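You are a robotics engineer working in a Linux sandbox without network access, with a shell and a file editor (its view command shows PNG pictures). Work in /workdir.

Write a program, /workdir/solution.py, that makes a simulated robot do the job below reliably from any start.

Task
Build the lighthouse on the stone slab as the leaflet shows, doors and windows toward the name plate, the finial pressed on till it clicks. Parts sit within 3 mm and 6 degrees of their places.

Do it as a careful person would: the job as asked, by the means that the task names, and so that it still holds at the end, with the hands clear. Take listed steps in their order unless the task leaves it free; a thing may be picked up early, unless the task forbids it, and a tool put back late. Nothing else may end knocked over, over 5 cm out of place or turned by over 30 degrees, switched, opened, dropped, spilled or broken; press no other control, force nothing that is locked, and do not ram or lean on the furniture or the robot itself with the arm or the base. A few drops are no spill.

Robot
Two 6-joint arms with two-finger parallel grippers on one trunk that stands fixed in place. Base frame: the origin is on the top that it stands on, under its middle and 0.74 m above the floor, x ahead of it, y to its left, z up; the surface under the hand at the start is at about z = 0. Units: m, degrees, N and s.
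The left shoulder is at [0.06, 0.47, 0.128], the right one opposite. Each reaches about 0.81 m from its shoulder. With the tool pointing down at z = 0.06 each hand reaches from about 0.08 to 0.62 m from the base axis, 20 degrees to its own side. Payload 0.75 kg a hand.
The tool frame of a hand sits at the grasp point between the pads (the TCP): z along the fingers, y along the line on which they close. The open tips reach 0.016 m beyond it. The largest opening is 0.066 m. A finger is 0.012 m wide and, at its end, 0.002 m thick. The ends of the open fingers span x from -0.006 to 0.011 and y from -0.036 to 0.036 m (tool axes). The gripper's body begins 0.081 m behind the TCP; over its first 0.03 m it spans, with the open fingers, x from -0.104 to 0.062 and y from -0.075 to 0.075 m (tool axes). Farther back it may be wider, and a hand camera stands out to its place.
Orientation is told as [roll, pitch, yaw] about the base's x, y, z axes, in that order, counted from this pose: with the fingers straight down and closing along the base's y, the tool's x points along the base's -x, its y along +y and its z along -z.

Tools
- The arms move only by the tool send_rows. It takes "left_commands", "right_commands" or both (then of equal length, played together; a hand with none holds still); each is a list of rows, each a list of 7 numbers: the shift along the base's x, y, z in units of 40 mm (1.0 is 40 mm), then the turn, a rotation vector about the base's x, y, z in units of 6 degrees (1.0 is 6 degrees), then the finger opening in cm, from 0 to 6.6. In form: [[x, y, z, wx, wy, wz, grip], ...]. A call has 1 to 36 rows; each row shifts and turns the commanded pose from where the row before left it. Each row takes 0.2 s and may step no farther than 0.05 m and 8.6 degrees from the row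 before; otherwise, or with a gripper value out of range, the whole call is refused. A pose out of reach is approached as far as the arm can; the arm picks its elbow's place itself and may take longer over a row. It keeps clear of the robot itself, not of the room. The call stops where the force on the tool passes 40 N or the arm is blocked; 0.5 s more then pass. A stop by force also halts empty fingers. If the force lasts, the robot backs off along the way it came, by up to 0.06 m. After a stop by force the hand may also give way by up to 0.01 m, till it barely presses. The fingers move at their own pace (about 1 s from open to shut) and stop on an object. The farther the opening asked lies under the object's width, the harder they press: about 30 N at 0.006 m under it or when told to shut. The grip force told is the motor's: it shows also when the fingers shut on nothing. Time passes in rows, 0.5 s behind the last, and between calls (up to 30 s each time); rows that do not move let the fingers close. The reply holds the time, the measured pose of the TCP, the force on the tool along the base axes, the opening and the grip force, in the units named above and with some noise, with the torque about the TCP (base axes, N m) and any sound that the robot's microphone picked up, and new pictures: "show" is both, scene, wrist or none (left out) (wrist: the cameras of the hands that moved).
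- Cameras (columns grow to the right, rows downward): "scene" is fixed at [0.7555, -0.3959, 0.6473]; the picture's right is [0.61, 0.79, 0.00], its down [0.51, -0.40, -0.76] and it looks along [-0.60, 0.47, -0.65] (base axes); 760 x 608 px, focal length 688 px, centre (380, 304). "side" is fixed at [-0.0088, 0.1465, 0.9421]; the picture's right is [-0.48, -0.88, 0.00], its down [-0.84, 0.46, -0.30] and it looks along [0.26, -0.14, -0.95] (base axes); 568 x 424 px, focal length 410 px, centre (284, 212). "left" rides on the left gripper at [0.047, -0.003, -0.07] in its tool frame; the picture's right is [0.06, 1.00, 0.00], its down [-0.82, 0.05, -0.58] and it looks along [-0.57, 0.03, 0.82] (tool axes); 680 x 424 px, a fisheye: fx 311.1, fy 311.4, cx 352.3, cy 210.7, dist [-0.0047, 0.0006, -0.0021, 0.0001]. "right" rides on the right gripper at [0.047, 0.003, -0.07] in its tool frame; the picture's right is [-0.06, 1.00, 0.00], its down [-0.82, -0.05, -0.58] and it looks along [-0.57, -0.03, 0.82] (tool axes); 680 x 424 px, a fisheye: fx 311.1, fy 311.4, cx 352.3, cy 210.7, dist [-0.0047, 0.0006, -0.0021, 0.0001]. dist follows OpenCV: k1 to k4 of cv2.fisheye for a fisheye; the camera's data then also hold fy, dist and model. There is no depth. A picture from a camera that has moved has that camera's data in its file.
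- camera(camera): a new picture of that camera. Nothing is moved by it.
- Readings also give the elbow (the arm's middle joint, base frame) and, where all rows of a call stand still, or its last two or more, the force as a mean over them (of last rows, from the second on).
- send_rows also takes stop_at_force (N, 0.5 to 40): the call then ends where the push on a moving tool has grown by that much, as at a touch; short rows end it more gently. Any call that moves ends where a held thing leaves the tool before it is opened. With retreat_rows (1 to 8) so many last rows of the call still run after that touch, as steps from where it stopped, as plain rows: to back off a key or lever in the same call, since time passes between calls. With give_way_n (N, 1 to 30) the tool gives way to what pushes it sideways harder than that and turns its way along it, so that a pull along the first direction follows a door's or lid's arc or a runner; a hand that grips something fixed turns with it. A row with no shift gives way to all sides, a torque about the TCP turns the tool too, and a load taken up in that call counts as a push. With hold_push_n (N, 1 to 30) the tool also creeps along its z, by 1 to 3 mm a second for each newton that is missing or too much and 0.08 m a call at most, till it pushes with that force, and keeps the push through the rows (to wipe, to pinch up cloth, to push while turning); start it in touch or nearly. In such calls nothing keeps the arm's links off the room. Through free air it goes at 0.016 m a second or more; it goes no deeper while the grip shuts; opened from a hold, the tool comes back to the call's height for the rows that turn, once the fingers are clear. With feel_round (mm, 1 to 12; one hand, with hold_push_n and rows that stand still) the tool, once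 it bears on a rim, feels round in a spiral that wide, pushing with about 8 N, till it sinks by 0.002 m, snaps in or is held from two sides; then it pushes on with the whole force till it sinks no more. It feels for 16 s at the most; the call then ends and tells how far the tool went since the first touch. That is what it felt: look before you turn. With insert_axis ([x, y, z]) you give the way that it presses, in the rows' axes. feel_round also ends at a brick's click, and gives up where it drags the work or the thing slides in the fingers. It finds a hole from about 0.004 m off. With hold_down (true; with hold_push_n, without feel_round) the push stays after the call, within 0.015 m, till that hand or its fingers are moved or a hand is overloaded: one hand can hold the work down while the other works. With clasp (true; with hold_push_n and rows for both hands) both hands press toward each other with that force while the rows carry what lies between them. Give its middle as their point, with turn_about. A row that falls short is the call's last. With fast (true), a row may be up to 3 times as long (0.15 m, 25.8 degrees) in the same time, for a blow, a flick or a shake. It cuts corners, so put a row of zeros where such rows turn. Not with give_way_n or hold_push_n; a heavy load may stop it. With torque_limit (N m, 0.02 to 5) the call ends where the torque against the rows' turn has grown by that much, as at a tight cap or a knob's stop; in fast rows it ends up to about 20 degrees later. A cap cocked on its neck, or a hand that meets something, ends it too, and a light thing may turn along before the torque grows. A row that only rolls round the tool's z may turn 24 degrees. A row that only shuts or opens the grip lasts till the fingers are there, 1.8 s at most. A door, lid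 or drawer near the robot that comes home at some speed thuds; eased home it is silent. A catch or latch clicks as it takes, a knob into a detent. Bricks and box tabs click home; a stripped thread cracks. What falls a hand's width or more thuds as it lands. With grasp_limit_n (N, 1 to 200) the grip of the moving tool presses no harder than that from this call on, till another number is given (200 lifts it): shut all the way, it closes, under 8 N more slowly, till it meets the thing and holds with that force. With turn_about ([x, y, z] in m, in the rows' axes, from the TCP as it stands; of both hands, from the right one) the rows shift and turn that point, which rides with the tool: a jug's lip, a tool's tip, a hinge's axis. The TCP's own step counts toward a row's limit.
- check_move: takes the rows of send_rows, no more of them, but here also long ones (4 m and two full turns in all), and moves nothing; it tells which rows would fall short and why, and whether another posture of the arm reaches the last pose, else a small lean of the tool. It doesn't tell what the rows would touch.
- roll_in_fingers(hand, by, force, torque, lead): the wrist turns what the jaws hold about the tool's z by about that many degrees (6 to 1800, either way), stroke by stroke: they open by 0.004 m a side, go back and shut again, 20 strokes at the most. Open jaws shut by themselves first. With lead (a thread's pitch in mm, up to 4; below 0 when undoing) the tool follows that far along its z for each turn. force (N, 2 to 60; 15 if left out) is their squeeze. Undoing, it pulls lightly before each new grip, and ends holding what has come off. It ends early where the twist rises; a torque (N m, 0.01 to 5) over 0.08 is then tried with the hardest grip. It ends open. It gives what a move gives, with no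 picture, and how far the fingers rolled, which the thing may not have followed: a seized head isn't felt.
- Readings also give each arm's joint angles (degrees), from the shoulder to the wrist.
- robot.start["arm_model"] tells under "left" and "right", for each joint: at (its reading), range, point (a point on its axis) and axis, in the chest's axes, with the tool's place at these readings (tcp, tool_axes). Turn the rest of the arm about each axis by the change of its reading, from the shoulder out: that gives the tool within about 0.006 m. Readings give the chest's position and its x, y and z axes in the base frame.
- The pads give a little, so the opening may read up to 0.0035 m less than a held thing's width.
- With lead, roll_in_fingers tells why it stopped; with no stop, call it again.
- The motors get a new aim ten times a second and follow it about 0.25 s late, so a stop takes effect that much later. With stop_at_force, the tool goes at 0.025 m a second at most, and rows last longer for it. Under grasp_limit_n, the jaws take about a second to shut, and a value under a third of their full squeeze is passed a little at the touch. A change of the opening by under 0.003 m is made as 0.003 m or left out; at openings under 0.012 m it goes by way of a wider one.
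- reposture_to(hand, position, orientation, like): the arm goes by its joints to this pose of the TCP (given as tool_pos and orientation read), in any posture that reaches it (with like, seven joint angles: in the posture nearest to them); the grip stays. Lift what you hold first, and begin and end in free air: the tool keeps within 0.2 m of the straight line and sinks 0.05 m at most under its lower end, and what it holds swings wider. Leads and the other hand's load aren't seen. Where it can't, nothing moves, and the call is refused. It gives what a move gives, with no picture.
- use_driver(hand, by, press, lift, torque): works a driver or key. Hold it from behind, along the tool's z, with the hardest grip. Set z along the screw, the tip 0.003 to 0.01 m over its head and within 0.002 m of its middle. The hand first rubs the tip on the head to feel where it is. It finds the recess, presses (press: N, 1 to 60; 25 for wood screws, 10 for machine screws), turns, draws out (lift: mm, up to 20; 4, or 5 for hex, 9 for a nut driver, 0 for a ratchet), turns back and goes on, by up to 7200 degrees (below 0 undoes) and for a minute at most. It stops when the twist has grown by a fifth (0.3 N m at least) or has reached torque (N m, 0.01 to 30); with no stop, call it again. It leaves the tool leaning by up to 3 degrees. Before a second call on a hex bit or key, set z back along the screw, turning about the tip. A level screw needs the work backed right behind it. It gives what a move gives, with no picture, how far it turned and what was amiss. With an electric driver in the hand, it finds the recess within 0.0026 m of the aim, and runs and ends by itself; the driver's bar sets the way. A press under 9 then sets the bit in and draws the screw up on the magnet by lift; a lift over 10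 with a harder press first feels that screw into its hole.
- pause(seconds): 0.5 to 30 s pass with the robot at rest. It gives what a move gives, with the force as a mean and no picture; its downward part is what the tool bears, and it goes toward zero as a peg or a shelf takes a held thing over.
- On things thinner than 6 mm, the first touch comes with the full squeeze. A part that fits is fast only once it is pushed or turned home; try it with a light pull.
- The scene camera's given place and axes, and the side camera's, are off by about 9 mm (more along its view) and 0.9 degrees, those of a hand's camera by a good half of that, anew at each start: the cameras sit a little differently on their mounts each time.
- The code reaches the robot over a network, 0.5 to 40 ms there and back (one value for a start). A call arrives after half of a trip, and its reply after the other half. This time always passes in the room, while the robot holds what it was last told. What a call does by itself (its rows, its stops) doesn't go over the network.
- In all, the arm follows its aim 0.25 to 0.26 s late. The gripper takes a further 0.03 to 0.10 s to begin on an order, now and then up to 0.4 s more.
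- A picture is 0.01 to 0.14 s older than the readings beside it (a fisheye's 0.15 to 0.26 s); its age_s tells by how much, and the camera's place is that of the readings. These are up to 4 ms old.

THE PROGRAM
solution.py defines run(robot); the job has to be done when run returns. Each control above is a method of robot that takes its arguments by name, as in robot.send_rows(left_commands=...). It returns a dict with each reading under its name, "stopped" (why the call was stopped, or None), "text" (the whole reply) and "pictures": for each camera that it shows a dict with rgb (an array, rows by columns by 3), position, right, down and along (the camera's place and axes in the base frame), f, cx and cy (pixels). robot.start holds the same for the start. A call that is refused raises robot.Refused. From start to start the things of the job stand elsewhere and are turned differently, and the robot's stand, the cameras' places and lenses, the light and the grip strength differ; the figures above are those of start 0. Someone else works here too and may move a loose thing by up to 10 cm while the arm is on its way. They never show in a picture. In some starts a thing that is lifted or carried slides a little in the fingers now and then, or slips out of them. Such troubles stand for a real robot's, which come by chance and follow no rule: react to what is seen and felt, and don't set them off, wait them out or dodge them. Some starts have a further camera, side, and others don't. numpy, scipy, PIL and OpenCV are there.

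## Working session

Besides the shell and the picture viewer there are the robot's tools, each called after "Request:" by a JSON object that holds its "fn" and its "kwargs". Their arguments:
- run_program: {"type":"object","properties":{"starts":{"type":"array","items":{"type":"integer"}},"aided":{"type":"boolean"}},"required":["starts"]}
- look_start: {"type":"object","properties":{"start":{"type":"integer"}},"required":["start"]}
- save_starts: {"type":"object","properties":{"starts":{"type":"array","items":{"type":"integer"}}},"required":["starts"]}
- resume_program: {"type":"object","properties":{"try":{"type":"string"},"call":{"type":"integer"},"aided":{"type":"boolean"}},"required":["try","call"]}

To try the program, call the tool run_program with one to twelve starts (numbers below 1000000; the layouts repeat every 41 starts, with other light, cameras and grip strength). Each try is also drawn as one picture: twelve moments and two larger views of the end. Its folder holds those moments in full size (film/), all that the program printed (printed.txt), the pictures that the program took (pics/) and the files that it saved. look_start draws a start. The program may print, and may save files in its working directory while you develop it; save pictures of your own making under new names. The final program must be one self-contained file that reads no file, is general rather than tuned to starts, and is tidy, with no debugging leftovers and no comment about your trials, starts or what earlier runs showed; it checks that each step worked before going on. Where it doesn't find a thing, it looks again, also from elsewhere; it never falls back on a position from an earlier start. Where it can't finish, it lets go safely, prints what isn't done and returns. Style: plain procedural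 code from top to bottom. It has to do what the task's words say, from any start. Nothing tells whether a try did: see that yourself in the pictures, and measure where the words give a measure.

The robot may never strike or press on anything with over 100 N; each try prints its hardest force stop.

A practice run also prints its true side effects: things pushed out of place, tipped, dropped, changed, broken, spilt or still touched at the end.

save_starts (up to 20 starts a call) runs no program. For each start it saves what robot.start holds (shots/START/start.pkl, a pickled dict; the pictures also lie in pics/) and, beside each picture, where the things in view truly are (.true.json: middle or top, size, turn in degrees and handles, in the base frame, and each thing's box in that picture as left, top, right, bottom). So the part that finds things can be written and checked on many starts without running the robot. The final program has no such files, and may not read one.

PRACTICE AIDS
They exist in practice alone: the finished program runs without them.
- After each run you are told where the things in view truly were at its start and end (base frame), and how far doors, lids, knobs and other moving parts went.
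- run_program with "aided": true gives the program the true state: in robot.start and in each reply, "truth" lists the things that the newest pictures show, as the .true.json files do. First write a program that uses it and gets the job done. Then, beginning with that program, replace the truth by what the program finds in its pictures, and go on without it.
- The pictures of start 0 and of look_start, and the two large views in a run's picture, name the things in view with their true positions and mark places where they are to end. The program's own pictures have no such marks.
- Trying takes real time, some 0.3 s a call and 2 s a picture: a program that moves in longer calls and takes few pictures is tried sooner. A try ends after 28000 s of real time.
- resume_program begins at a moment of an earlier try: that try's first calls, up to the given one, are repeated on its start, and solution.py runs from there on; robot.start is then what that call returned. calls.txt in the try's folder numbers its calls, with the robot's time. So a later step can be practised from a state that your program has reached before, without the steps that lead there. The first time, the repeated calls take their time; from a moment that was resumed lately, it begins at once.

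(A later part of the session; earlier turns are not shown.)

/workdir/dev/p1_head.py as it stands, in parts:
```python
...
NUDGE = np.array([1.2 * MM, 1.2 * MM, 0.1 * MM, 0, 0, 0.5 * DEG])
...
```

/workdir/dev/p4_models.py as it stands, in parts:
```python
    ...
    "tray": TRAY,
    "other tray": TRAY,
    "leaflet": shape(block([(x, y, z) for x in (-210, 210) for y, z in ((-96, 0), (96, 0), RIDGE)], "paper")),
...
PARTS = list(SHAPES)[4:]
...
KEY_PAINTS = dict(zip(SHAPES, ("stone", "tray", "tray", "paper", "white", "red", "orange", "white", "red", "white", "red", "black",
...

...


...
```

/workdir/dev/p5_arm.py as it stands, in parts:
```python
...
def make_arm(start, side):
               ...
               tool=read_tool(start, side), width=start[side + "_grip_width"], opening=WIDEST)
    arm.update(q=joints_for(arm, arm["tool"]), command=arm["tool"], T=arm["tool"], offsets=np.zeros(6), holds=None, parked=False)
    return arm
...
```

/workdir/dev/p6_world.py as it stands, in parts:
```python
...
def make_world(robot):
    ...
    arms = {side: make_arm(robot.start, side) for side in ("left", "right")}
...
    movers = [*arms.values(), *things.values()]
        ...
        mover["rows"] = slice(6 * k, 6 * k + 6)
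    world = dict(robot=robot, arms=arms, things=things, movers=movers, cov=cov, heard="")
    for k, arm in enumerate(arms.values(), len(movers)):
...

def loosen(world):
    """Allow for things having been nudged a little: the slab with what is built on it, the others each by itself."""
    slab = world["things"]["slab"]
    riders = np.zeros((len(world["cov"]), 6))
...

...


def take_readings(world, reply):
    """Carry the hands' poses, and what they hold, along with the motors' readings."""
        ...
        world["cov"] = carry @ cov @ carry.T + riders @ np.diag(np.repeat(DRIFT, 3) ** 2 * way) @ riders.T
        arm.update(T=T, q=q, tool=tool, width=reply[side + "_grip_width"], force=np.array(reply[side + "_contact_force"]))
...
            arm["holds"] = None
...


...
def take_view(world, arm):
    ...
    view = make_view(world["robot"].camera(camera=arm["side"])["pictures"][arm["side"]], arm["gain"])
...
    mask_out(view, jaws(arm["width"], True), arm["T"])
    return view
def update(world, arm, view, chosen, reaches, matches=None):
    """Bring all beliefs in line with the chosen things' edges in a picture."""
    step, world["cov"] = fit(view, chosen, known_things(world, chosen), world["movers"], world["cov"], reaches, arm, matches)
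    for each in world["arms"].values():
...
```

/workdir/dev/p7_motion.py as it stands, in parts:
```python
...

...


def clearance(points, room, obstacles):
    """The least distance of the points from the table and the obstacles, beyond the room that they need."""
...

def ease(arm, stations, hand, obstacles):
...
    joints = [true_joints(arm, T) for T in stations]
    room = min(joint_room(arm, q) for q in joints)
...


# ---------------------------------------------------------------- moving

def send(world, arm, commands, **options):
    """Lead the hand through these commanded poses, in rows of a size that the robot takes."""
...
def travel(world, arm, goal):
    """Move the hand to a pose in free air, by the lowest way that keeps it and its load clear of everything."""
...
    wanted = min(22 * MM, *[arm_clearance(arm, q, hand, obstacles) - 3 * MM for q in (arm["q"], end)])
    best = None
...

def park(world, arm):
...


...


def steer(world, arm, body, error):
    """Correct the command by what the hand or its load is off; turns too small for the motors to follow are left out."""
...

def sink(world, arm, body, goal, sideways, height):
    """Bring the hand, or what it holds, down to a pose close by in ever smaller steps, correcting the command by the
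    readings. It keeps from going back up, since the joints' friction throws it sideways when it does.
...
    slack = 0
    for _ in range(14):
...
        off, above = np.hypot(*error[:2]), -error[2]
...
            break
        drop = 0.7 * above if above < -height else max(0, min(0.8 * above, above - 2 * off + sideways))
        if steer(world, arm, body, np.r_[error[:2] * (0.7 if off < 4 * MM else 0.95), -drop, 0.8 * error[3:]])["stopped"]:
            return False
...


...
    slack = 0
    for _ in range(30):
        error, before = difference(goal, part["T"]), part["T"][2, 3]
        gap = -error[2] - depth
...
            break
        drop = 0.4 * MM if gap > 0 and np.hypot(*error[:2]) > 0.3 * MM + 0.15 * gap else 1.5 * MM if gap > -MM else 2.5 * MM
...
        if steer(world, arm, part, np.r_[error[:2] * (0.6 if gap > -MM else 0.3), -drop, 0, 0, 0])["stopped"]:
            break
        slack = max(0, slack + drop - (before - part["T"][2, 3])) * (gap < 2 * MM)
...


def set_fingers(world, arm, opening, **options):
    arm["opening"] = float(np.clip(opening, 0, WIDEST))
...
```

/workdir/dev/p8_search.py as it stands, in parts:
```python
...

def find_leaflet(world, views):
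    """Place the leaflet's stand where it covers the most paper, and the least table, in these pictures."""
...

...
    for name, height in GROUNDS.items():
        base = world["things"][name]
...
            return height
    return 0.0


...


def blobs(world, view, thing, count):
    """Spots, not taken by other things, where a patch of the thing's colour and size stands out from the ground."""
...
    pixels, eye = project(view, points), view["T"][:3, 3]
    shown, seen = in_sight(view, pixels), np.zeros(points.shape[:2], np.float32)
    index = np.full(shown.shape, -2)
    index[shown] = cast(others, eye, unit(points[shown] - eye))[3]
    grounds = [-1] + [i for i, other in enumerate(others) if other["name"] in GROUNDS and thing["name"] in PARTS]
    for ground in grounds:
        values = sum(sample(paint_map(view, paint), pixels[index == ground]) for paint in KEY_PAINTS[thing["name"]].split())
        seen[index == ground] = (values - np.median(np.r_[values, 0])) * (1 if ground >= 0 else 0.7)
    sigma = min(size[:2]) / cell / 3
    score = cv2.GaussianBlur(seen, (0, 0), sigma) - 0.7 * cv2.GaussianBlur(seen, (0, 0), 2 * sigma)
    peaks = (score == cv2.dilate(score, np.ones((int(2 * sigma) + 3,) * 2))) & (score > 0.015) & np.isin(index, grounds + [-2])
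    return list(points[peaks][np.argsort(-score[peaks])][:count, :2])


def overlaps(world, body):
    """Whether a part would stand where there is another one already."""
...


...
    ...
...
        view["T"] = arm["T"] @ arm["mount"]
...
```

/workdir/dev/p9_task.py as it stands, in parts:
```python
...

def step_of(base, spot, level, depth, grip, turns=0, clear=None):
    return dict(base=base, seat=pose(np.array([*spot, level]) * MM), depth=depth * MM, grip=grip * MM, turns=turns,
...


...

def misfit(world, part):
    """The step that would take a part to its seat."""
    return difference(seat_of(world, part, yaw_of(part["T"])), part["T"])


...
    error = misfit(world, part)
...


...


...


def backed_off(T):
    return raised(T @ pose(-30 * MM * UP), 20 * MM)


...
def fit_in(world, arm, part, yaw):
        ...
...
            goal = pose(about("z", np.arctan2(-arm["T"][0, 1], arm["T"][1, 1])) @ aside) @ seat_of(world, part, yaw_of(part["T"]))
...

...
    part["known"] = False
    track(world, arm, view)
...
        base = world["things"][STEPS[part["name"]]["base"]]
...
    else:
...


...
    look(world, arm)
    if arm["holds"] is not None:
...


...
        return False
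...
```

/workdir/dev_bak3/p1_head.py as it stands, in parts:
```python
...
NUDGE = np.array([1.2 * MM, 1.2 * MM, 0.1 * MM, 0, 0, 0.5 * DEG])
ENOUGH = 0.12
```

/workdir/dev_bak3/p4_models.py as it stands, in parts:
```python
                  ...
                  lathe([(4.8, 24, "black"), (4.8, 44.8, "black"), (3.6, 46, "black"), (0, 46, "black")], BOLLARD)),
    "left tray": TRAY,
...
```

View /workdir/v/a.jpg

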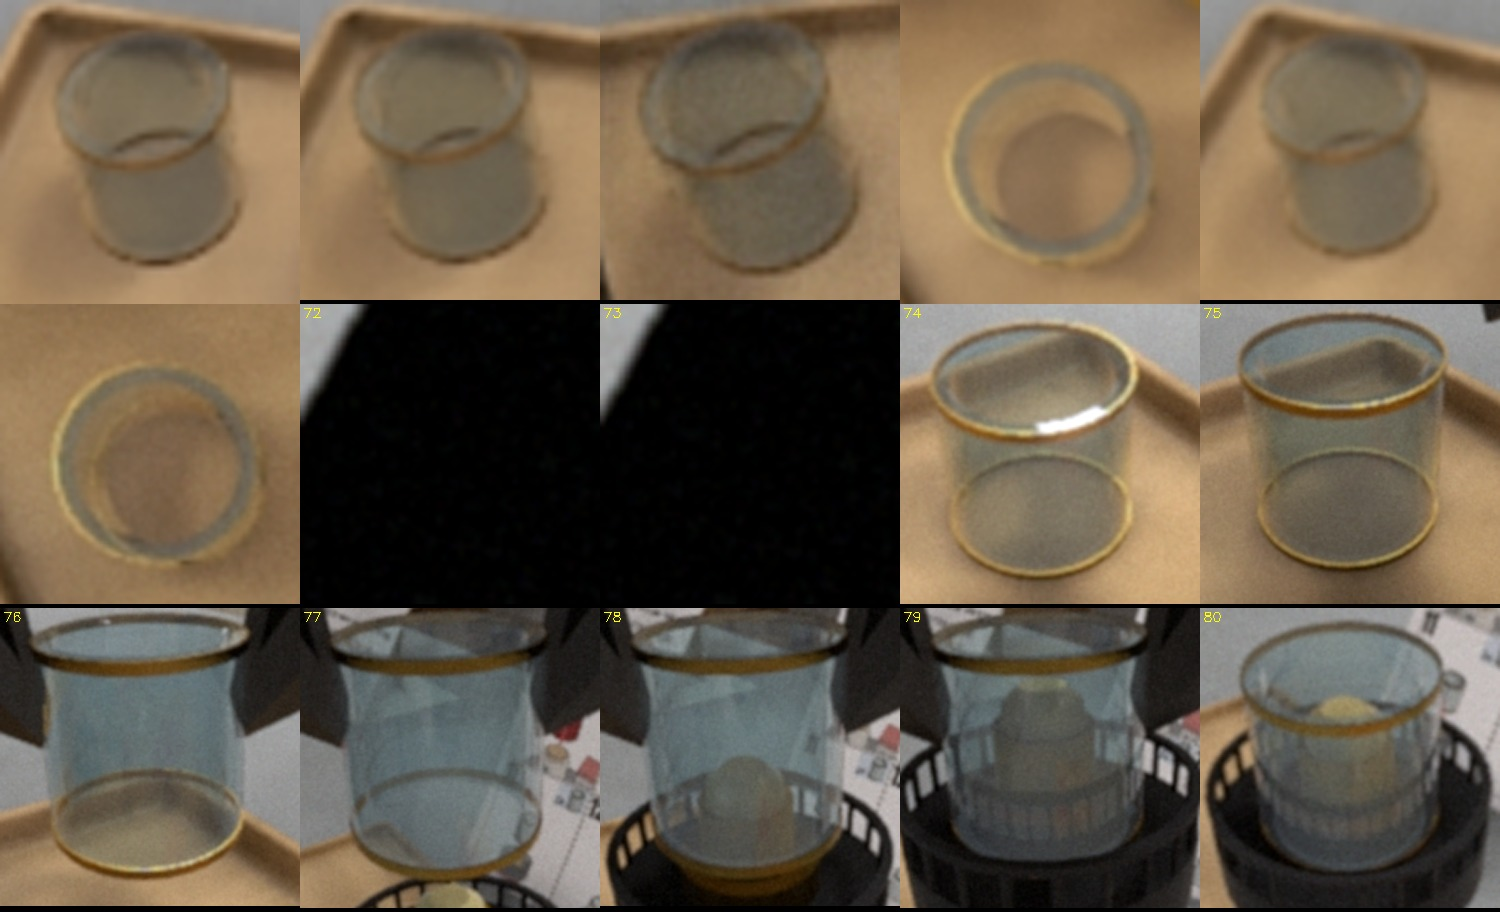

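```bash
cd /workdir/dev; cp -r /workdir/dev /workdir/dev_bak3 2>/dev/null; grep -E "^  V" ../runs/017_start1/log.txt | grep REL | awk '{print $1,$0}' | sed -E 's/.*(V[0-9]+) t.*\] ([0-9.]+\/[0-9]+) base ([0-9.]+\/[0-9]+) REL.*/\1 \2 \3/' | paste -sd'|' | fold -w 200
python3 - <<'E'
s=open('p8_search.py').read()
head=s[:s.index('def ground_under')]
leaf=s[s.index('def find_leaflet'):s.index('def blobs')]
open('p8_search.py','w').write(head+leaf+'''def ground_under(world, xy, thing):
    """Height of the table, tray or slab that a thing would rest on at this spot."""
    for name, height in GROUNDS.items():
        base = world["things"][name]
        if base["known"] and thing["name"] in PARTS and (np.abs(apply(inverse(base["T"]), [*xy, 0])[:2]) < base["shape"]["high"][:2]).all():
            return height
    return 0.0


def others_of(world, thing):
    """The known things that don't move along with this one."""
    return [other for other in known_things(world, [thing]) if not (other["built"] and thing["name"] == "slab")]


def blobs(world, view, thing, count):
    """Spots, not taken by other things, where a patch of the thing's colour and size stands out from the ground."""
    cell, size, others = 3.5 * MM, thing["shape"]["high"] - thing["shape"]["low"], others_of(world, thing)
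    level = min(size[2] / 2, 0.02) + 3 * MM
    points = np.stack(np.meshgrid(np.arange(0, 0.75, cell), np.arange(-0.55, 0.55, cell), [level], indexing="ij"), -1)[:, :, 0]
    pixels, eye = project(view, points), view["T"][:3, 3]
    shown, seen = in_sight(view, pixels), np.zeros(points.shape[:2], np.float32)
    index = np.full(shown.shape, -2)
    index[shown] = cast(others, eye, unit(points[shown] - eye))[3]
    grounds = [-1] + [i for i, other in enumerate(others) if other["name"] in GROUNDS and thing["name"] in PARTS]
    for ground in grounds:
        values = sum(sample(paint_map(view, paint), pixels[index == ground]) for paint in KEY_PAINTS[thing["name"]].split())
        seen[index == ground] = (values - np.median(np.r_[values, 0])) * (1 if ground >= 0 else 0.7)
    sigma = min(size[:2]) / cell / 3
    score = cv2.GaussianBlur(seen, (0, 0), sigma) - 0.7 * cv2.GaussianBlur(seen, (0, 0), 2 * sigma)
    peaks = (score == cv2.dilate(score, np.ones((int(2 * sigma) + 3,) * 2))) & (score > 0.015) & np.isin(index, grounds + [-2])
    return list(points[peaks][np.argsort(-score[peaks])][:count, :2])


def overlaps(world, body):
    """Whether a part would stand where there is another one already."""
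    others = [other for other in known_things(world) if other["score"] and other["name"] not in (body["name"], *GROUNDS)]
    core = middle(body) + 2 * MM * UP
    return body["name"] in PARTS and clearance(core[None], np.zeros(1), others) < min(0.6 * body["shape"]["high"][1], core[2] - 3 * MM)


def attitudes(thing, pitch):
    """Poses over the origin in which a thing may rest: standing (pitch 0), lying (90) or upside down (180)."""
    high, R = thing["shape"]["high"], about("y", pitch * DEG)
    rest = pose((high[0] if pitch == 90 else high[2] / 2) * UP - R[:, 2] * high[2] / 2, R)
    if pitch == 90 or thing["name"] == "slab":
        turns = 360
    else:
        turns = 1 if is_round(thing) else 180
    return [upright(0, 0, 0, yaw * DEG) @ rest for yaw in range(-90, turns - 90, 15)]


def near_pose(view, body, others, radius):
    """The shift over the table, up to radius, that best puts a body's edges on those in a coarse picture, and its merit."""
    pixel = np.linalg.norm(middle(body) - view["T"][:3, 3]) / view["focal"][0]
    factor = int(np.clip(size_of(body) / pixel / 45, 1, 8))
    coarse = shrunk(view, factor)
    edges = expected_edges(coarse, [body], others, 5.0)
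    if len(edges["local"]) < 8:
        return 0, body["T"]
    steps = np.arange(-radius, radius, 2.5 * factor * pixel)
    shifts = np.stack(np.meshgrid(steps - steps.mean(), steps - steps.mean(), [0]), -1).reshape(-1, 3)
    merit = edge_merit(coarse, edges, project(coarse, apply(body["T"], edges["local"]) + shifts[:, None]), 1)[1]
    merit = merit.max(-1).sum(-1) / (len(edges["local"]) + 25)
    return merit.max(), pose(shifts[merit.argmax()]) @ body["T"]


def resting(T, sideways):
    """How uncertain the pose of a thing that rests on level ground is."""
    return [sideways, sideways, 0.3 * MM, *[0.2 * DEG if abs(T[2, 2]) > 0.9 else 3 * DEG] * 2, 15 * DEG]


def share_in_sight(view, body):
    return in_sight(view, project(view, apply(body["T"], surface_points(body["shape"], size_of(body) / 5)))).mean()


def plainness(view, body):
    """How fully and how large the picture shows a fitted body, from 0 to 1."""
    pixels = view["focal"][0] * size_of(body) / np.linalg.norm(middle(body) - view["T"][:3, 3])
    return min(1, body["edges"] / 70) * min(1, pixels / 30) * min(1, share_in_sight(view, body) / 0.7)


def match_from(world, arm, view, thing, T, sigma):
    """A body like the thing, fitted to the picture from a guess at its pose, with a score for how convincing that is."""
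    body, lever = dict(thing, T=T, rest=T), adjoint(inverse(arm["T"]) @ T)
    cov = spread(T, sigma) + lever @ world["cov"][arm["rows"], arm["rows"]] @ lever.T * (sigma[0] > 5 * MM and thing["name"] in GROUNDS)
    scale = view["focal"][0] / np.linalg.norm(middle(body) - view["T"][:3, 3])
    reaches = [reach for reach in (24, 16, 12, 8, 4) if reach < scale * min(size_of(body) / 8, 3 * sigma[0])]
    fit(view, [body], others_of(world, thing), [body], cov, reaches + [3, 2, 2])
    body["score"] = body["support"] * plainness(view, body)
    return body


def best_of(matches):
    return max([*matches, dict(score=0)], key=lambda match: match["score"])


def best_match(world, arm, view, thing):
    """The most convincing sight of a thing anywhere on the table in this picture."""
    others, spots, matches = others_of(world, thing), blobs(world, view, thing, 4), []
    for pitch in thing["pitches"]:
        guesses = [near_pose(view, dict(thing, T=pose((*spot, ground_under(world, spot, thing))) @ way), others, 0.25 * size_of(thing))
                   for spot in spots for way in attitudes(thing, pitch)]
        guesses = [T for _, T in sorted(guesses, key=lambda guess: -guess[0])[:16] if not overlaps(world, dict(thing, T=T))]
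        matches += [match_from(world, arm, view, thing, T, resting(T, 20 * MM)) for T in guesses[:4]]
    return best_of(matches)


def adopt(world, arm, view, thing, match):
    """Take a match as the thing's new place. The slab takes along what is built on it."""
    riders = [(part, inverse(thing["T"]) @ part["T"]) for part in known_things(world) if part["built"] and thing["name"] == "slab"]
    turn = about("z", yaw_of(match["T"] @ inverse(match["rest"])))
    believe(world, thing, pose((*match["T"][:2, 3], match["rest"][2, 3]), turn @ match["rest"][:3, :3]), resting(match["rest"], 0.1))
    thing.update(score=match["score"], faced=False)
    update(world, arm, view, [thing], (100, 3, 2), match["matches"])
    for part, T in riders:
        attach(world, part, thing, T, NUDGE / 2)


def blur_of(world, arm, view, thing):
    """By how many pixels a thing may lie off its expected place in the picture."""
    link = np.zeros((6, len(world["cov"])))
    link[:, thing["rows"]], link[:, arm["rows"]] = np.eye(6), -adjoint(inverse(arm["T"]) @ thing["T"])
    ray = (middle(thing) - view["T"][:3, 3]) @ thing["T"][:3, :3]
    across = np.cross(unit(ray), link[:3].T).T
    return np.sqrt(np.trace(across @ world["cov"] @ across.T)) / np.linalg.norm(ray) * view["focal"][0]


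def track(world, arm, view):
    """Fit all known things that the picture shows. One that should be in plain sight but isn't there loses its score."""
    for thing in world["things"].values():
        thing.update(edges=0, support=0)
    chosen = [thing for thing in known_things(world) if thing["name"] != "leaflet" and share_in_sight(view, thing) > 0.15]
    saved = [mover["T"] for mover in world["movers"]], [each["offsets"] for each in world["arms"].values()], world["cov"]
    while chosen:
        reach = 4 + 3 * max(blur_of(world, arm, view, thing) for thing in chosen)
        update(world, arm, view, chosen, [r for r in (48, 32, 20, 12, 7) if r < 1.4 * reach] + [4, 2])
        failed = [thing for thing in chosen if thing["support"] < ENOUGH and thing["edges"]]
        if not failed:
            break
        for thing in failed:
            thing["score"] *= plainness(view, thing) < 0.7
        chosen = [thing for thing in chosen if thing["support"] >= ENOUGH]
        for mover, T in zip(world["movers"], saved[0]):
            mover["T"] = T
        for each, offsets in zip(world["arms"].values(), saved[1]):
            each["offsets"] = offsets
        world["cov"], view["T"] = saved[2], arm["T"] @ arm["mount"]
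    for thing in chosen:
        if plainness(view, thing) > 0.7:
            thing["score"] = max(thing["score"], thing["support"] * plainness(view, thing))


def search(world, arm, view, names, wanted=None):
    """Look in a picture for those of these things that aren't surely found, and for a better fit of the wanted one."""
    for thing in map(world["things"].get, names):
        if not thing["built"] and not is_held(world, thing) and (thing["score"] < SURE or thing is wanted):
            match = best_match(world, arm, view, thing)
            rival = thing["support"] * plainness(view, thing) if thing is wanted else thing["score"]
            if match["score"] > max(FOUND.get(thing["name"], 0.33), 1.15 * rival):
                adopt(world, arm, view, thing, match)


def find_pane(world, arm, view, part):
    """If the picture shows a standing part's door or windows, turn its believed pose so that they lie there."""
    panes = [solid["edges"].reshape(-1, 3) for solid in part["shape"]["solids"] if "edges" in solid and PAINTS[solid["paint"]] == "blue"]
    local = np.array([(x, pane[:, 1].min() + MM, z) for pane in panes for x in np.linspace(pane[:, 0].min(), pane[:, 0].max(), 8)[1:-1]
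                      for z in np.linspace(pane[:, 2].min(), pane[:, 2].max(), 6)[1:-1]])
    poses = np.array([part["T"] @ upright(0, 0, 0, yaw * DEG) for yaw in range(0, 360, 3 if is_round(part) else 180)])
    points, eye = np.array([apply(T, local) for T in poses]), view["T"][:3, 3]
    pixels, rays = project(view, points), unit(points - eye)
    depth = cast(known_things(world), eye, rays.reshape(-1, 3))[0].reshape(points.shape[:2])
    shown = in_sight(view, pixels) & (depth > np.linalg.norm(points - eye, axis=-1) - 8 * MM) & ((rays * poses[:, None, :3, 1]).sum(-1) > 0.25)
    _, red, blue = tones(sample(view["rgb"], pixels))
    evidence = (shown * (blue - red).clip(0, 0.4)).mean(1)
    if evidence.max() > 0.15:
        attach(world, part, part, inverse(part["T"]) @ poses[evidence.argmax()], [0, 0, 0, 0, 0, 4 * DEG])
        update(world, arm, view, [part], (4, 3, 2))
        part["faced"] = True


def check_load(world, arm, view):
    """Refit what the hand holds from several guesses, in case it has slid or swung in the fingers."""
    part, pads, loose = arm["holds"], arm["T"] @ pose(PAD), [3 * MM] * 3 + [6 * DEG] * 2 + [2 * DEG]
    kept = match_from(world, arm, view, part, part["T"], [0.7 * MM] * 3 + [DEG] * 3)
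    guesses = [raised(pads @ pose(R=about("y", swing * DEG)) @ inverse(pads) @ part["T"], -drop * MM)
               for drop, swing in ((0, 0), (7, 0), (2, 14), (2, -14))]
    slid = best_of(match_from(world, arm, view, part, T, loose) for T in guesses)
    if slid["score"] > max(1.3 * kept["score"], ENOUGH):
        attach(world, part, arm, inverse(arm["T"]) @ slid["T"], loose)


def study(world, arm, view, wanted=None):
    """Learn all that a picture tells about the hand and the things."""
    if arm["holds"] is not None:
        check_load(world, arm, view)
    track(world, arm, view)
    search(world, arm, view, [*GROUNDS, *SEARCH_ORDER], wanted)
    for part in known_things(world):
        if has_front(part) and part["score"] and part["T"][2, 2] > 0.9 and not part["faced"]:
            find_pane(world, arm, view, part)


def look(world, arm, wanted=None):
    study(world, arm, take_view(world, arm), wanted)


def look_at(world, point, azimuth, distance, slant):
    """Have whichever hand can do it most easily look at a point, in about this direction."""
    options = []
    for arm in world["arms"].values():
        (points, room), obstacles = hand_and_load(arm), known_things(world, [arm["holds"]])
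        for turn in (0, -20, 20, -40, 40):
            for lean in (0, -15, 15):
                T = camera_pose(arm, point, distance, azimuth + turn * DEG, slant + lean * DEG)
                merit = ease(arm, [T], (points, room + 15 * MM), obstacles) - (abs(turn) + abs(lean)) / 70 - 0.4 * arm["parked"]
                options.append((merit, arm, T))
    merit, arm, T = max(options, key=lambda option: option[0])
    if merit > -5:
        take_turn(world, arm)
        travel(world, arm, T)
        look(world, arm)


def find(world, thing):
    """Look for a thing till it is found: first where it was and where the others are, then all over the table."""
    near = [each["T"][:3, 3] * [1, 1, 0] for each in (thing, *map(world["things"].get, GROUNDS)) if each["T"][:3, 3].any()]
    far = [np.array([x, y, 0]) for y in (-0.1, 0.1, -0.35, 0.35) for x in (0.2, 0.5)]
    views = [(spot, azimuth) for spots in (near, far) for azimuth in (0, -120, 120) for spot in spots]
    for count, (spot, azimuth) in enumerate(views):
        if thing["score"]:
            break
        if count == len(near) and thing["name"] in PARTS:
            thing["pitches"] = (0, 90, 180)
        look_at(world, spot, azimuth * DEG, 0.28 if thing["name"] in PARTS else 0.36, 35 * DEG)
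    return thing["score"] > 0


def find_front(world, part):
    """Look round a standing part till its door or window has been seen."""
    for turn in (90, -90, 0, 180):
        if has_front(part) and part["score"] and part["T"][2, 2] > 0.9 and not part["faced"]:
            look_at(world, middle(part), yaw_of(part["T"]) + turn * DEG, 0.2, 50 * DEG)


def survey(world):
    """Get to know the hands' errors and the table, first from high above and then tray by tray."""
    arms, things, views = list(world["arms"].values()), world["things"], []
    for arm in arms:
        calibrate_camera(world, arm)
        send(world, arm, [raised(arm["command"], HIGH - arm["T"][2, 3])])
    for arm in arms:
        views.append((arm, take_view(world, arm)))
        balance_colours(*views[-1])
    for arm in arms:
        side = np.sign(arm["shoulder"][1])
        travel(world, arm, camera_pose(arm, np.array([0.34, 0.17 * side, 0]), 0.4, 90 * DEG * side, 0))
    for arm in arms:
        view = take_view(world, arm)
        views.append((arm, view))
        balance_colours(arm, view)
        if things["slab"]["known"] and (match := best_match(world, arm, view, things["slab"]))["score"] > 0.3:
            update(world, arm, view, [things["slab"]], (100, 3, 2), match["matches"])
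        track(world, arm, view)
        search(world, arm, view, GROUNDS)
    for arm, view in views:
        view["T"] = true_tool(arm, view["q"]) @ arm["mount"]
    find_leaflet(world, [view for _, view in views])
    for arm, view in views[2:]:
        view["T"] = arm["T"] @ arm["mount"]
        study(world, arm, view)
    for tray in (things["tray"], things["other tray"]):
        if tray["known"]:
            look_at(world, tray["T"][:3, 3], 0, 0.28, 35 * DEG)
''')

s=open('p6_world.py').read()
s=s.replace('''things = {name: dict(name=name, shape=form, T=np.eye(4), known=False, built=False) for name, form in SHAPES.items()}''','''things = {name: dict(name=name, shape=form, T=np.eye(4), known=False, score=0, faced=False, built=False,
                         pitches=(0, 90) if name == "finial" else (0,)) for name, form in SHAPES.items()}''')
s=s.replace("movers=movers, cov=cov)",'movers=movers, cov=cov, heard="")')
s=s.replace('''def take_readings(''','''def is_held(world, thing):
    return any(arm["holds"] is thing for arm in world["arms"].values())


def take_readings(''')
s=s.replace('''force=np.array(reply[side + "_contact_force"]))
''','''force=np.array(reply[side + "_contact_force"]))
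        if arm["holds"] is not None and arm["width"] < 0.6 * arm["held_width"]:
            arm["holds"].update(known=False, score=0, pitches=(0, 90, 180))
            arm["holds"] = None
    world["heard"] += str(reply.get("heard") or "")
''')
s=s.replace('''    view["T"] = arm["T"] @ arm["mount"]
    mask_out(view, jaws(arm["width"], True), arm["T"])''','''    view.update(T=arm["T"] @ arm["mount"], q=arm["q"])
    mask_out(view, jaws(arm["width"], True), arm["T"])''')
s=s.replace('''    return blades["support"]\n''','')
s=s.replace('fit(view, chosen, known_things(world, chosen), world["movers"]','fit(view, chosen, known_things(world, chosen), world["movers"]')
open('p6_world.py','w').write(s)

s=open('p5_arm.py').read().replace('offsets=np.zeros(6), holds=None)','offsets=np.zeros(6), holds=None, parked=False)'); open('p5_arm.py','w').write(s)

s=open('p4_models.py').read()
s=s.replace('"left tray"','"tray"').replace('"right tray"','"other tray"')
s=s.replace('GROUNDS = {"tray": TRAY_FLOOR * MM, "other tray": TRAY_FLOOR * MM, "slab": 24 * MM}','''GROUNDS = {"slab": 24 * MM, "tray": TRAY_FLOOR * MM, "other tray": TRAY_FLOOR * MM}
SEARCH_ORDER = ("roof", "wide red drum", "narrow red drum", "door drum", "window drum", "gallery", "dome", "cottage", "life ring",
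                "lamp", "finial", "lantern")
FOUND = {"lantern": 0.2}''')
s+='''


def is_round(thing):
    return "profile" in thing["shape"]["solids"][0]


def has_front(thing):
    return thing["name"] in ("cottage", "door drum", "window drum")
'''
open('p4_models.py','w').write(s)
s=open('p1_head.py').read().replace('ENOUGH = 0.12','ENOUGH, SURE = 0.12, 0.42\nHIGH = 0.31'); open('p1_head.py','w').write(s)

s=open('p7_motion.py').read()
s=s.replace('''def clearance(points''','''def hand_and_load(arm):
    points, room = hand_points(arm["width"])
    if arm["holds"] is None:
        return points, room
    load = apply(inverse(arm["T"]) @ arm["holds"]["T"], surface_points(arm["holds"]["shape"], 10 * MM))
    return np.vstack([points, load]), np.r_[room, [3 * MM] * len(load)]


def clearance(points''')
s=s.replace('''

# ---------------------------------------------------------------- moving''','''

def ease(arm, stations, hand, obstacles):
    """How comfortably the hand can be at these poses, up to 2; far below zero, it can't."""
    joints = [true_joints(arm, T) for T in stations]
    room = min(joint_room(arm, q) for q in joints)
    clear = np.array([arm_clearance(arm, q, hand, obstacles) if room > 0 else -1 for q in joints])
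    return -9 if clear.min() < 0 else np.sqrt(min(room / (25 * DEG), 1)) + np.sqrt((clear / (10 * MM)).clip(0, 1)).mean()


# ---------------------------------------------------------------- moving''')
a=s.index('    hand, held = hand_points(arm["width"]), arm["holds"]'); b=s.index('    wanted = min(22')
s=s[:a]+'    hand, obstacles, end = hand_and_load(arm), known_things(world, [arm["holds"]]), true_joints(arm, goal)\n'+s[b:]
s=s.replace('''    loosen(world)
    return not send(''','''    loosen(world)
    arm["parked"] = False
    return not send(''')
s=s.replace('''def steer(''','''def park(world, arm):
    if not arm["parked"]:
        arm["parked"] = travel(world, arm, pose((0.34, 0.9 * arm["shoulder"][1], HIGH + 0.01), tool_axes(0, 0)))


def take_turn(world, arm):
    """Get the other arm out of this one's way."""
    for other in world["arms"].values():
        if other is not arm:
            park(world, other)


def steer(''')
a=s.index('def sink('); b=s.index('def set_fingers')
s=s[:a]+'''def sink(world, arm, body, goal, sideways, height):
    """Bring the hand, or what it holds, down to a pose close by in ever smaller steps, correcting the command by the
    readings. It keeps from going back up, since the joints' friction throws it sideways when it does.
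    Tells whether it got near."""
    slack = 0
    for _ in range(14):
        error, before = difference(goal, body["T"]), body["T"][2, 3]
        off, above = np.hypot(*error[:2]), -error[2]
        if slack > 16 * MM or (off < sideways and abs(above) < height and np.linalg.norm(error[3:]) < 1.5 * DEG):
            break
        drop = 0.7 * above if above < -height else max(0, min(0.8 * above, above - 2 * off + sideways))
        if steer(world, arm, body, np.r_[error[:2] * (0.7 if off < 4 * MM else 0.95), -drop, 0.8 * error[3:]])["stopped"]:
            return False
        slack = max(0, slack + drop - (before - body["T"][2, 3]))
    return np.linalg.norm(difference(goal, body["T"])[:3]) < sideways + height + 1.5 * MM


def lower(world, arm, part, goal, depth):
    """Let a part down to a pose in small steps, slowest just over the rim of a seat of this depth, till it is there or
    something bears it. What is left of the push is slight."""
    slack = 0
    for _ in range(30):
        error, before = difference(goal, part["T"]), part["T"][2, 3]
        gap = -error[2] - depth
        if slack > 5.5 * MM or -error[2] < 0.5 * MM:
            break
        drop = 0.4 * MM if gap > 0 and np.hypot(*error[:2]) > 0.3 * MM + 0.15 * gap else 1.5 * MM if gap > -MM else 2.5 * MM
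        drop = min(drop, 0.5 * MM - error[2])
        if steer(world, arm, part, np.r_[error[:2] * (0.6 if gap > -MM else 0.3), -drop, 0, 0, 0])["stopped"]:
            break
        slack = max(0, slack + drop - (before - part["T"][2, 3])) * (gap < 2 * MM)
    if slack > 4 * MM:
        send(world, arm, [raised(arm["command"], slack - 3 * MM)])


'''+s[b:]
open('p7_motion.py','w').write(s)

s=open('p9_task.py').read()
head=s[:s.index('def grip_of')]
head=head.replace(', clear=None, squeeze=15)',', clear=None)').replace(''',
                clear=(clear or depth) * MM, squeeze=squeeze)''',''',
                clear=(clear or depth) * MM)''').replace(', squeeze=200','')
open('p9_task.py','w').write(head+'''def misfit(world, part):
    """The step that would take a part to its seat."""
    return difference(seat_of(world, part, yaw_of(part["T"])), part["T"])


def is_seated(world, part):
    error = misfit(world, part)
    return np.hypot(*error[:2]) < 2.5 * MM and abs(error[2]) < 2.5 * MM and np.hypot(*error[3:5]) < 4 * DEG and abs(error[5]) < 4 * DEG


def seats_for(world, part):
    return [seat_of(world, part, yaw) for yaw in np.linspace(0, 2 * np.pi, STEPS[part["name"]]["turns"] or 24, endpoint=False)]


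def rests_for(world, part, pitch):
    """Poses, standing or lying, at the freest spot of each tray."""
    others, rests = [other for other in known_things(world, [part]) if other["name"] in PARTS], []
    grid = np.array([(x, y, TRAY_FLOOR) for x in range(-60, 61, 15) for y in range(-60, 61, 15)]) * MM
    for tray in (world["things"]["tray"], world["things"]["other tray"]):
        spots = apply(tray["T"], grid)
        room = np.min([0.1 - np.abs(grid[:, :2]).max(1)]
                      + [np.hypot(*(spots - middle(other))[:, :2].T) - 0.4 * size_of(other) for other in others], axis=0)
        ways = attitudes(part, 90) if pitch else [upright(0, 0, 0, yaw * DEG) for yaw in range(0, 360, 30)]
        if tray["known"] and room.max() > 0.4 * size_of(part):
            rests += [pose(spots[room.argmax()]) @ way for way in ways]
    return rests


def backed_off(T):
    return raised(T @ pose(-30 * MM * UP), 20 * MM)


def grips_for(part):
    """Ways to take a part as it rests, with the fingertips off the ground: the tool's pose and the width between the pads."""
    R, points = part["T"][:3, :3], apply(part["T"], surface_points(part["shape"], 3 * MM))
    level, centre = R[:, np.abs(R[2, :2]).argmin()], apply(part["T"], STEPS[part["name"]]["grip"] * UP)
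    tips = surface_points(jaws(0), 2 * MM)
    for tilt in range(0, 51, 10) if R[2, 2] > 0.9 else range(-45, 46, 5):
        for turn in range(0, 360, 15 if is_round(part) and abs(R[2, 2]) > 0.9 else 90):
            axes = tool_axes(np.arctan2(level[1], level[0]) + turn * DEG, tilt * DEG)
            across = (points - centre) @ axes[:, 1]
            T = pose(centre + axes[:, 1] * (across.max() + across.min()) / 2 - axes @ PAD, axes)
            if np.ptp(across) < WIDEST - 5 * MM:
                yield raised(T, max(0, points[:, 2].min() + 2 * MM - apply(T, tips)[:, 2].min())), np.ptp(across)


def comfort(arm, T, height, hand, obstacles, lean):
    """How well the hand gets down to a pose from this height and away again; it is best with the fingers at this lean."""
    tilt = np.arctan2(-T[2, 0], -T[2, 2])
    return ease(arm, [T, raised(T, 8 * MM), raised(T, height), backed_off(T)], hand, obstacles) + 1 - abs(tilt - lean) / (120 * DEG)


def best_goal(arm, part, grip, goals, hand, obstacles, tried):
    """The best of these poses to bring a part to with this grip, and its merit. tried keeps what has been worked out."""
    options = [(-9, None)]
    for goal in goals:
        T = goal @ grip
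        key = goal[:3, 3].round(3).tobytes(), np.round(12 * T[:3, :3]).astype(int).tobytes()
        if key not in tried:
            tried[key] = comfort(arm, T, STEPS[part["name"]]["clear"] + 15 * MM, hand, obstacles, LEAN)
        options.append((tried[key] - 0.02 * abs(yaw_of(goal @ inverse(part["T"]))), goal))
    return max(options, key=lambda option: option[0])


def plan_for(world, part, goals=None):
    """The best hand and grip to take a part with, and the best of these poses to bring it to; without any, the best grip
    to press it down with. None if there is no way."""
    obstacles, options, best = known_things(world, [part]), [], dict(merit=0)
    for T, width in grips_for(part):
        hand = hand_points(min(WIDEST, width + 10 * MM))
        options += [(comfort(arm, T, 22 * MM, hand, obstacles, 0 if goals is None else LEAN), arm, T, width, hand)
                    for arm in world["arms"].values()]
    tried = {side: {} for side in world["arms"]}
    for pick, arm, T, width, hand in sorted(options, key=lambda option: -option[0]):
        if pick < max(0, best["merit"] - 3):
            break
        grip = inverse(part["T"]) @ T
        place, goal = (3, None) if goals is None else best_goal(arm, part, grip, goals, hand, obstacles, tried[arm["side"]])
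        if place > 0 and pick + place > best["merit"]:
            best = dict(merit=pick + place, arm=arm, grip=grip, width=width, goal=goal)
    return best if best["merit"] else None


# ---------------------------------------------------------------- taking and placing

def withdraw(world, arm):
    """Open the fingers and draw them back from what they were round."""
    arm["holds"] = None
    set_fingers(world, arm, max(arm["opening"], arm["width"] + 10 * MM))
    away = difference(backed_off(arm["T"]), arm["T"])
    send(world, arm, [nudged(arm["command"], away * share) for share in (0.2, 0.5, 1)])
    set_fingers(world, arm, WIDEST)
    loosen(world)


def close_on(world, part, plan, squeeze):
    """Bring the fingers round a part, looking twice on the way, and shut them. Tells whether they hold it."""
    arm, grip, planned = plan["arm"], plan["grip"], part["T"]
    take_turn(world, arm)
    arm["opening"] = WIDEST
    arrived = travel(world, arm, backed_off(part["T"] @ grip))
    look(world, arm, None if is_seated(world, part) else part)
    moved = difference(part["T"], planned)
    if not arrived or not part["score"] or np.linalg.norm(moved[:3]) > 15 * MM or np.linalg.norm(moved[3:]) > 12 * DEG:
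        return False
    arm["opening"] = min(WIDEST, plan["width"] + 10 * MM)
    sink(world, arm, arm, raised(part["T"] @ grip, 22 * MM), 2 * MM, 4 * MM)
    look(world, arm)
    if part["score"] and sink(world, arm, arm, part["T"] @ grip, 0.8 * MM, 1 * MM):
        set_fingers(world, arm, 0, grasp_limit_n=squeeze)
        if -6.5 * MM < arm["width"] - plan["width"] < 3 * MM:
            held, centre = inverse(arm["T"]) @ part["T"], STEPS[part["name"]]["grip"] * UP
            held[1, 3] += (apply(inverse(grip), centre) - apply(held, centre))[1]
            attach(world, part, arm, held, [1 * MM] * 3 + [2 * DEG] * 2 + [DEG])
            arm.update(holds=part, held_width=arm["width"])
            return True
        arm["opening"] = min(WIDEST, plan["width"] + 10 * MM)
    withdraw(world, arm)
    doubt(world, part, resting(part["T"], 4 * MM))
    look(world, arm, part)
    return False


def lift(world, arm, height):
    """Raise what the hand holds, slowly at first."""
    send(world, arm, [raised(arm["command"], height * share) for share in (0.2, 0.5, 1)])
    loosen(world)


def in_view_of_work(world):
    """Whether the last picture showed the slab and what is built on it where they are believed to be."""
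    work = [thing for thing in known_things(world) if thing["built"] or thing["name"] == "slab"]
    return sum((thing["support"] - ENOUGH) * thing["edges"] for thing in work) > 0


def fit_in(world, arm, part, yaw):
    """Carry the held part over its seat and let it down onto it, trying a little to the sides if it lands on the rim."""
    step = STEPS[part["name"]]
    if not travel(world, arm, raised(seat_of(world, part, yaw), step["clear"] + 22 * MM) @ inverse(part["T"]) @ arm["T"]):
        return False
    for attempt, aside in enumerate(np.array([(0, 0, 0), (0, 0, 0), (1, 0, 0), (-1, 0, 0), (0, 1, 0), (0, -1, 0)]) * 0.9 * MM):
        doubt(world, part, [1.5 * MM] * 3 + [2 * DEG] * 2 + [0])
        look(world, arm)
        heights = [step["clear"] + 3 * MM] * (step["clear"] > step["depth"] and not attempt) + [step["depth"] + 7 * MM]
        for height in heights:
            if arm["holds"] is None or not in_view_of_work(world) or np.linalg.norm(misfit(world, part)[:2]) > 20 * MM:
                return False
            sink(world, arm, part, raised(seat_of(world, part, yaw_of(part["T"])), height), 0.8 * MM, 2 * MM)
        doubt(world, part, [0.3 * MM] * 3 + [0.5 * DEG] * 2 + [0])
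        look(world, arm)
        if arm["holds"] is None:
            return False
        error = misfit(world, part)
        if np.hypot(*error[:2]) < 3 * MM and -error[2] > step["depth"] + MM and np.linalg.norm(error[3:]) < 3.5 * DEG:
            goal = pose(about("z", yaw_of(arm["T"] @ tilted_back(arm))) @ aside) @ seat_of(world, part, yaw_of(part["T"]))
            lower(world, arm, part, goal, step["depth"])
            doubt(world, part, [0.7 * MM] * 3 + [3 * DEG] * 2 + [0])
            loosen(world)
            look(world, arm)
            if -misfit(world, part)[2] < step["depth"] - 3.5 * MM:
                return True
        lift(world, arm, 24 * MM)
    return False
'''.replace('about("z", yaw_of(arm["T"] @ tilted_back(arm))) @ aside','about("z", np.arctan2(-arm["T"][0, 1], arm["T"][1, 1])) @ aside')+'''

def see_on_seat(world, arm, part):
    """Look whether a part that the hand has left is on its seat, askew over it, or gone."""
    view, left_at = take_view(world, arm), part["T"]
    part["known"] = False
    track(world, arm, view)
    seat = seat_of(world, part, yaw_of(left_at))
    seat = upright(*seat[:3, 3], yaw_of(left_at))
    seated = match_from(world, arm, view, part, seat, [0.7 * MM] * 2 + [0.5 * MM] + [0.5 * DEG] * 2 + [2 * DEG])
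    free = best_of(match_from(world, arm, view, part, T, [2 * MM] * 3 + [4 * DEG] * 2 + [2 * DEG]) for T in (raised(seat, 4 * MM), left_at))
    if seated["score"] > max(0.72 * free["score"], ENOUGH):
        base = world["things"][STEPS[part["name"]]["base"]]
        T = upright(*(seated["T"][:2, 3] + seat[:2, 3]) / 2, seat[2, 3], yaw_of(seated["T"]))
        attach(world, part, base, inverse(base["T"]) @ T, [0.5 * MM] * 2 + [0.2 * MM] + [0.1 * DEG] * 2 + [2 * DEG])
        part.update(score=1, faced=False)
    elif free["score"] > FOUND.get(part["name"], 0.25):
        believe(world, part, free["T"], [3 * MM] * 3 + [5 * DEG] * 3)
        part.update(score=1)
    else:
        part.update(score=0, pitches=(0, 90, 180))
    study(world, arm, view)


def set_down(world, arm, part, goal):
    """Put the held part down on level ground and see where it has come to rest."""
    travel(world, arm, raised(goal, 35 * MM) @ inverse(part["T"]) @ arm["T"])
    look(world, arm)
    if arm["holds"] is not None:
        sink(world, arm, part, raised(goal, 5 * MM), 3 * MM, 2 * MM)
        lower(world, arm, part, goal, 4 * MM)
        believe(world, part, goal, resting(goal, 4 * MM))
    withdraw(world, arm)
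    look(world, arm, part)


def carry(world, part):
    """One go at bringing a part to its seat. Where no hand can do that, the part is put on a tray, standing if it can be,
    for the next go. Tells whether there was any way to take it."""
    direct = plan_for(world, part, seats_for(world, part))
    plan = direct or plan_for(world, part, rests_for(world, part, 0)) or plan_for(world, part, rests_for(world, part, 90))
    if plan is None:
        return False
    arm, origin = plan["arm"], part["T"]
    if close_on(world, part, plan, SQUEEZE):
        lift(world, arm, 40 * MM)
        look(world, arm)
        if direct and arm["holds"] is not None and fit_in(world, arm, part, yaw_of(plan["goal"])):
            withdraw(world, arm)
            see_on_seat(world, arm, part)
        elif arm["holds"] is not None:
            rests = rests_for(world, part, 0) + [origin] * bool(origin[2, 3] < 0.035)
            merit, rest = best_goal(arm, part, inverse(part["T"]) @ arm["T"], rests, hand_points(arm["width"]), known_things(world, [part]), {})
            set_down(world, arm, part, plan["goal"] if not direct else rest if merit > 0 else origin)
        else:
            lift(world, arm, 30 * MM)
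            set_fingers(world, arm, WIDEST)
            see_on_seat(world, arm, part)
    return True


def has_clicked(world):
    return "snap" in world["heard"] or "click" in world["heard"]


def press_home(world, part):
    """Take the seated finial between the fingers and push it straight down till it clicks. The command leads the hand by
    what the joints give under that push, and comes back the same way."""
    plan = plan_for(world, part)
    if plan is None or not close_on(world, part, plan, 200):
        return plan is not None
    arm = plan["arm"]
    J, goal, way = jacobian(arm, arm["q"]), arm["T"], [arm["command"]]
    give = J @ J[2] / (J[2] @ J[2])
    while len(way) < 32 and arm["force"][2] < 33 and not has_clicked(world):
        if send(world, arm, [nudged(arm["command"], difference(goal, arm["T"]) * [0.35, 0.35, 0, 0.5, 0.5, 0.5] - 3 * MM * give)])["stopped"]:
            way = []
            break
        way.append(arm["command"])
    send(world, arm, way[:0:-3] + (way[1:2] or [arm["command"]]))
    withdraw(world, arm)
    see_on_seat(world, arm, part)
    return True


# ---------------------------------------------------------------- the job

def build(world, part):
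    """Work on a part till it is seen to sit right. Tells whether it does."""
    if part["name"] == "finial":
        world["heard"] = ""
    for _ in range(9):
        if not (find(world, world["things"]["slab"]) and find(world, part)):
            return False
        find_front(world, part)
        if not part["score"]:
            continue
        if not is_seated(world, part):
            going = carry(world, part)
        elif part["name"] == "finial" and not has_clicked(world):
            going = press_home(world, part)
        else:
            part["built"] = True
            return True
        if not going:
            return False
    return False


def inspect(world):
    """Look at the finished work from two sides. A part that isn't seen on its seat counts as not built."""
    slab, parts = world["things"]["slab"], [world["things"][name] for name in PARTS]
    for turn in (50, 130, -90):
        if turn > 0 or not all(part["score"] for part in parts):
            look_at(world, slab["T"][:3, 3] + 0.1 * UP, yaw_of(slab["T"]) + turn * DEG, 0.3, 55 * DEG)
    for part in parts:
        part["built"] = bool(part["score"]) and is_seated(world, part)


def run(robot):
    world = make_world(robot)
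    parts = [world["things"][name] for name in PARTS]
    try:
        survey(world)
        for name in SEARCH_ORDER:
            find(world, world["things"][name])
        if all(build(world, part) for part in parts):
            inspect(world)
    except robot.Refused as refusal:
        print("The robot refused a move:", refusal)
    for arm in world["arms"].values():
        park(world, arm)
    undone = [part["name"] for part in parts if not part["built"]]
    print("Not done: " + ", ".join(undone) if undone else "The lighthouse is built and the finial has clicked.")
''')
s=open('p1_head.py').read().replace('HIGH = 0.31','HIGH, LEAN, SQUEEZE = 0.31, 32 * DEG, 15'); open('p1_head.py','w').write(s)
E
python3 -c "import viz"
```

```text
V5 0.51/388 0.53/207|V6 0.46/388 0.44/189|V7 0.49/390 0.48/131|V9 0.53/409 0.52/194|V13 0.39/187 0.43/255|V14 0.26/187 0.29/278|V15 0.47/153 0.32/198|V17 0.59/214 0.45/148|V21 0.29/187 0.50/319|V22 0.
36/188 0.45/274|V23 0.19/175 0.38/230|V25 0.47/147 0.44/324|V29 0.37/272 0.45/168|V30 0.41/287 0.38/144|V31 0.40/244 0.49/98|V33 0.55/313 0.55/173|V37 0.31/274 0.59/189|V38 0.30/281 0.48/162|V39 0.30/
284 0.50/149|V41 0.40/281 0.46/136|V45 0.39/284 0.35/194|V46 0.39/284 0.32/160|V47 0.40/281 0.36/128|V49 0.56/282 0.45/102|V53 0.30/277 0.47/177|V54 0.27/276 0.25/165|V55 0.28/276 0.30/158|V57 0.38/28
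7 0.55/124|V61 0.39/592 0.36/140|V62 0.39/594 0.47/123|V63 0.40/592 0.63/78|V65 0.47/677 0.71/49|V69 0.26/117 0.43/656|V70 0.26/116 0.42/660|V71 0.13/81 0.31/524|V73 0.30/104 0.44/482|V77 0.25/570 0.4
6/379|V78 0.17/506 0.33/538|V79 0.15/362 0.30/606|V81 0.26/383 0.29/485|V85 0.42/177 0.26/345|V86 0.39/171 0.20/317|V87 0.35/175 0.28/193|V89 0.53/154 0.33/129|V93 0.38/70 0.44/205|V94 0.35/69 0.43/19
9|V95 0.24/68 0.40/167|V96 0.19/63 0.37/166|V98 0.09/74 0.43/105
```

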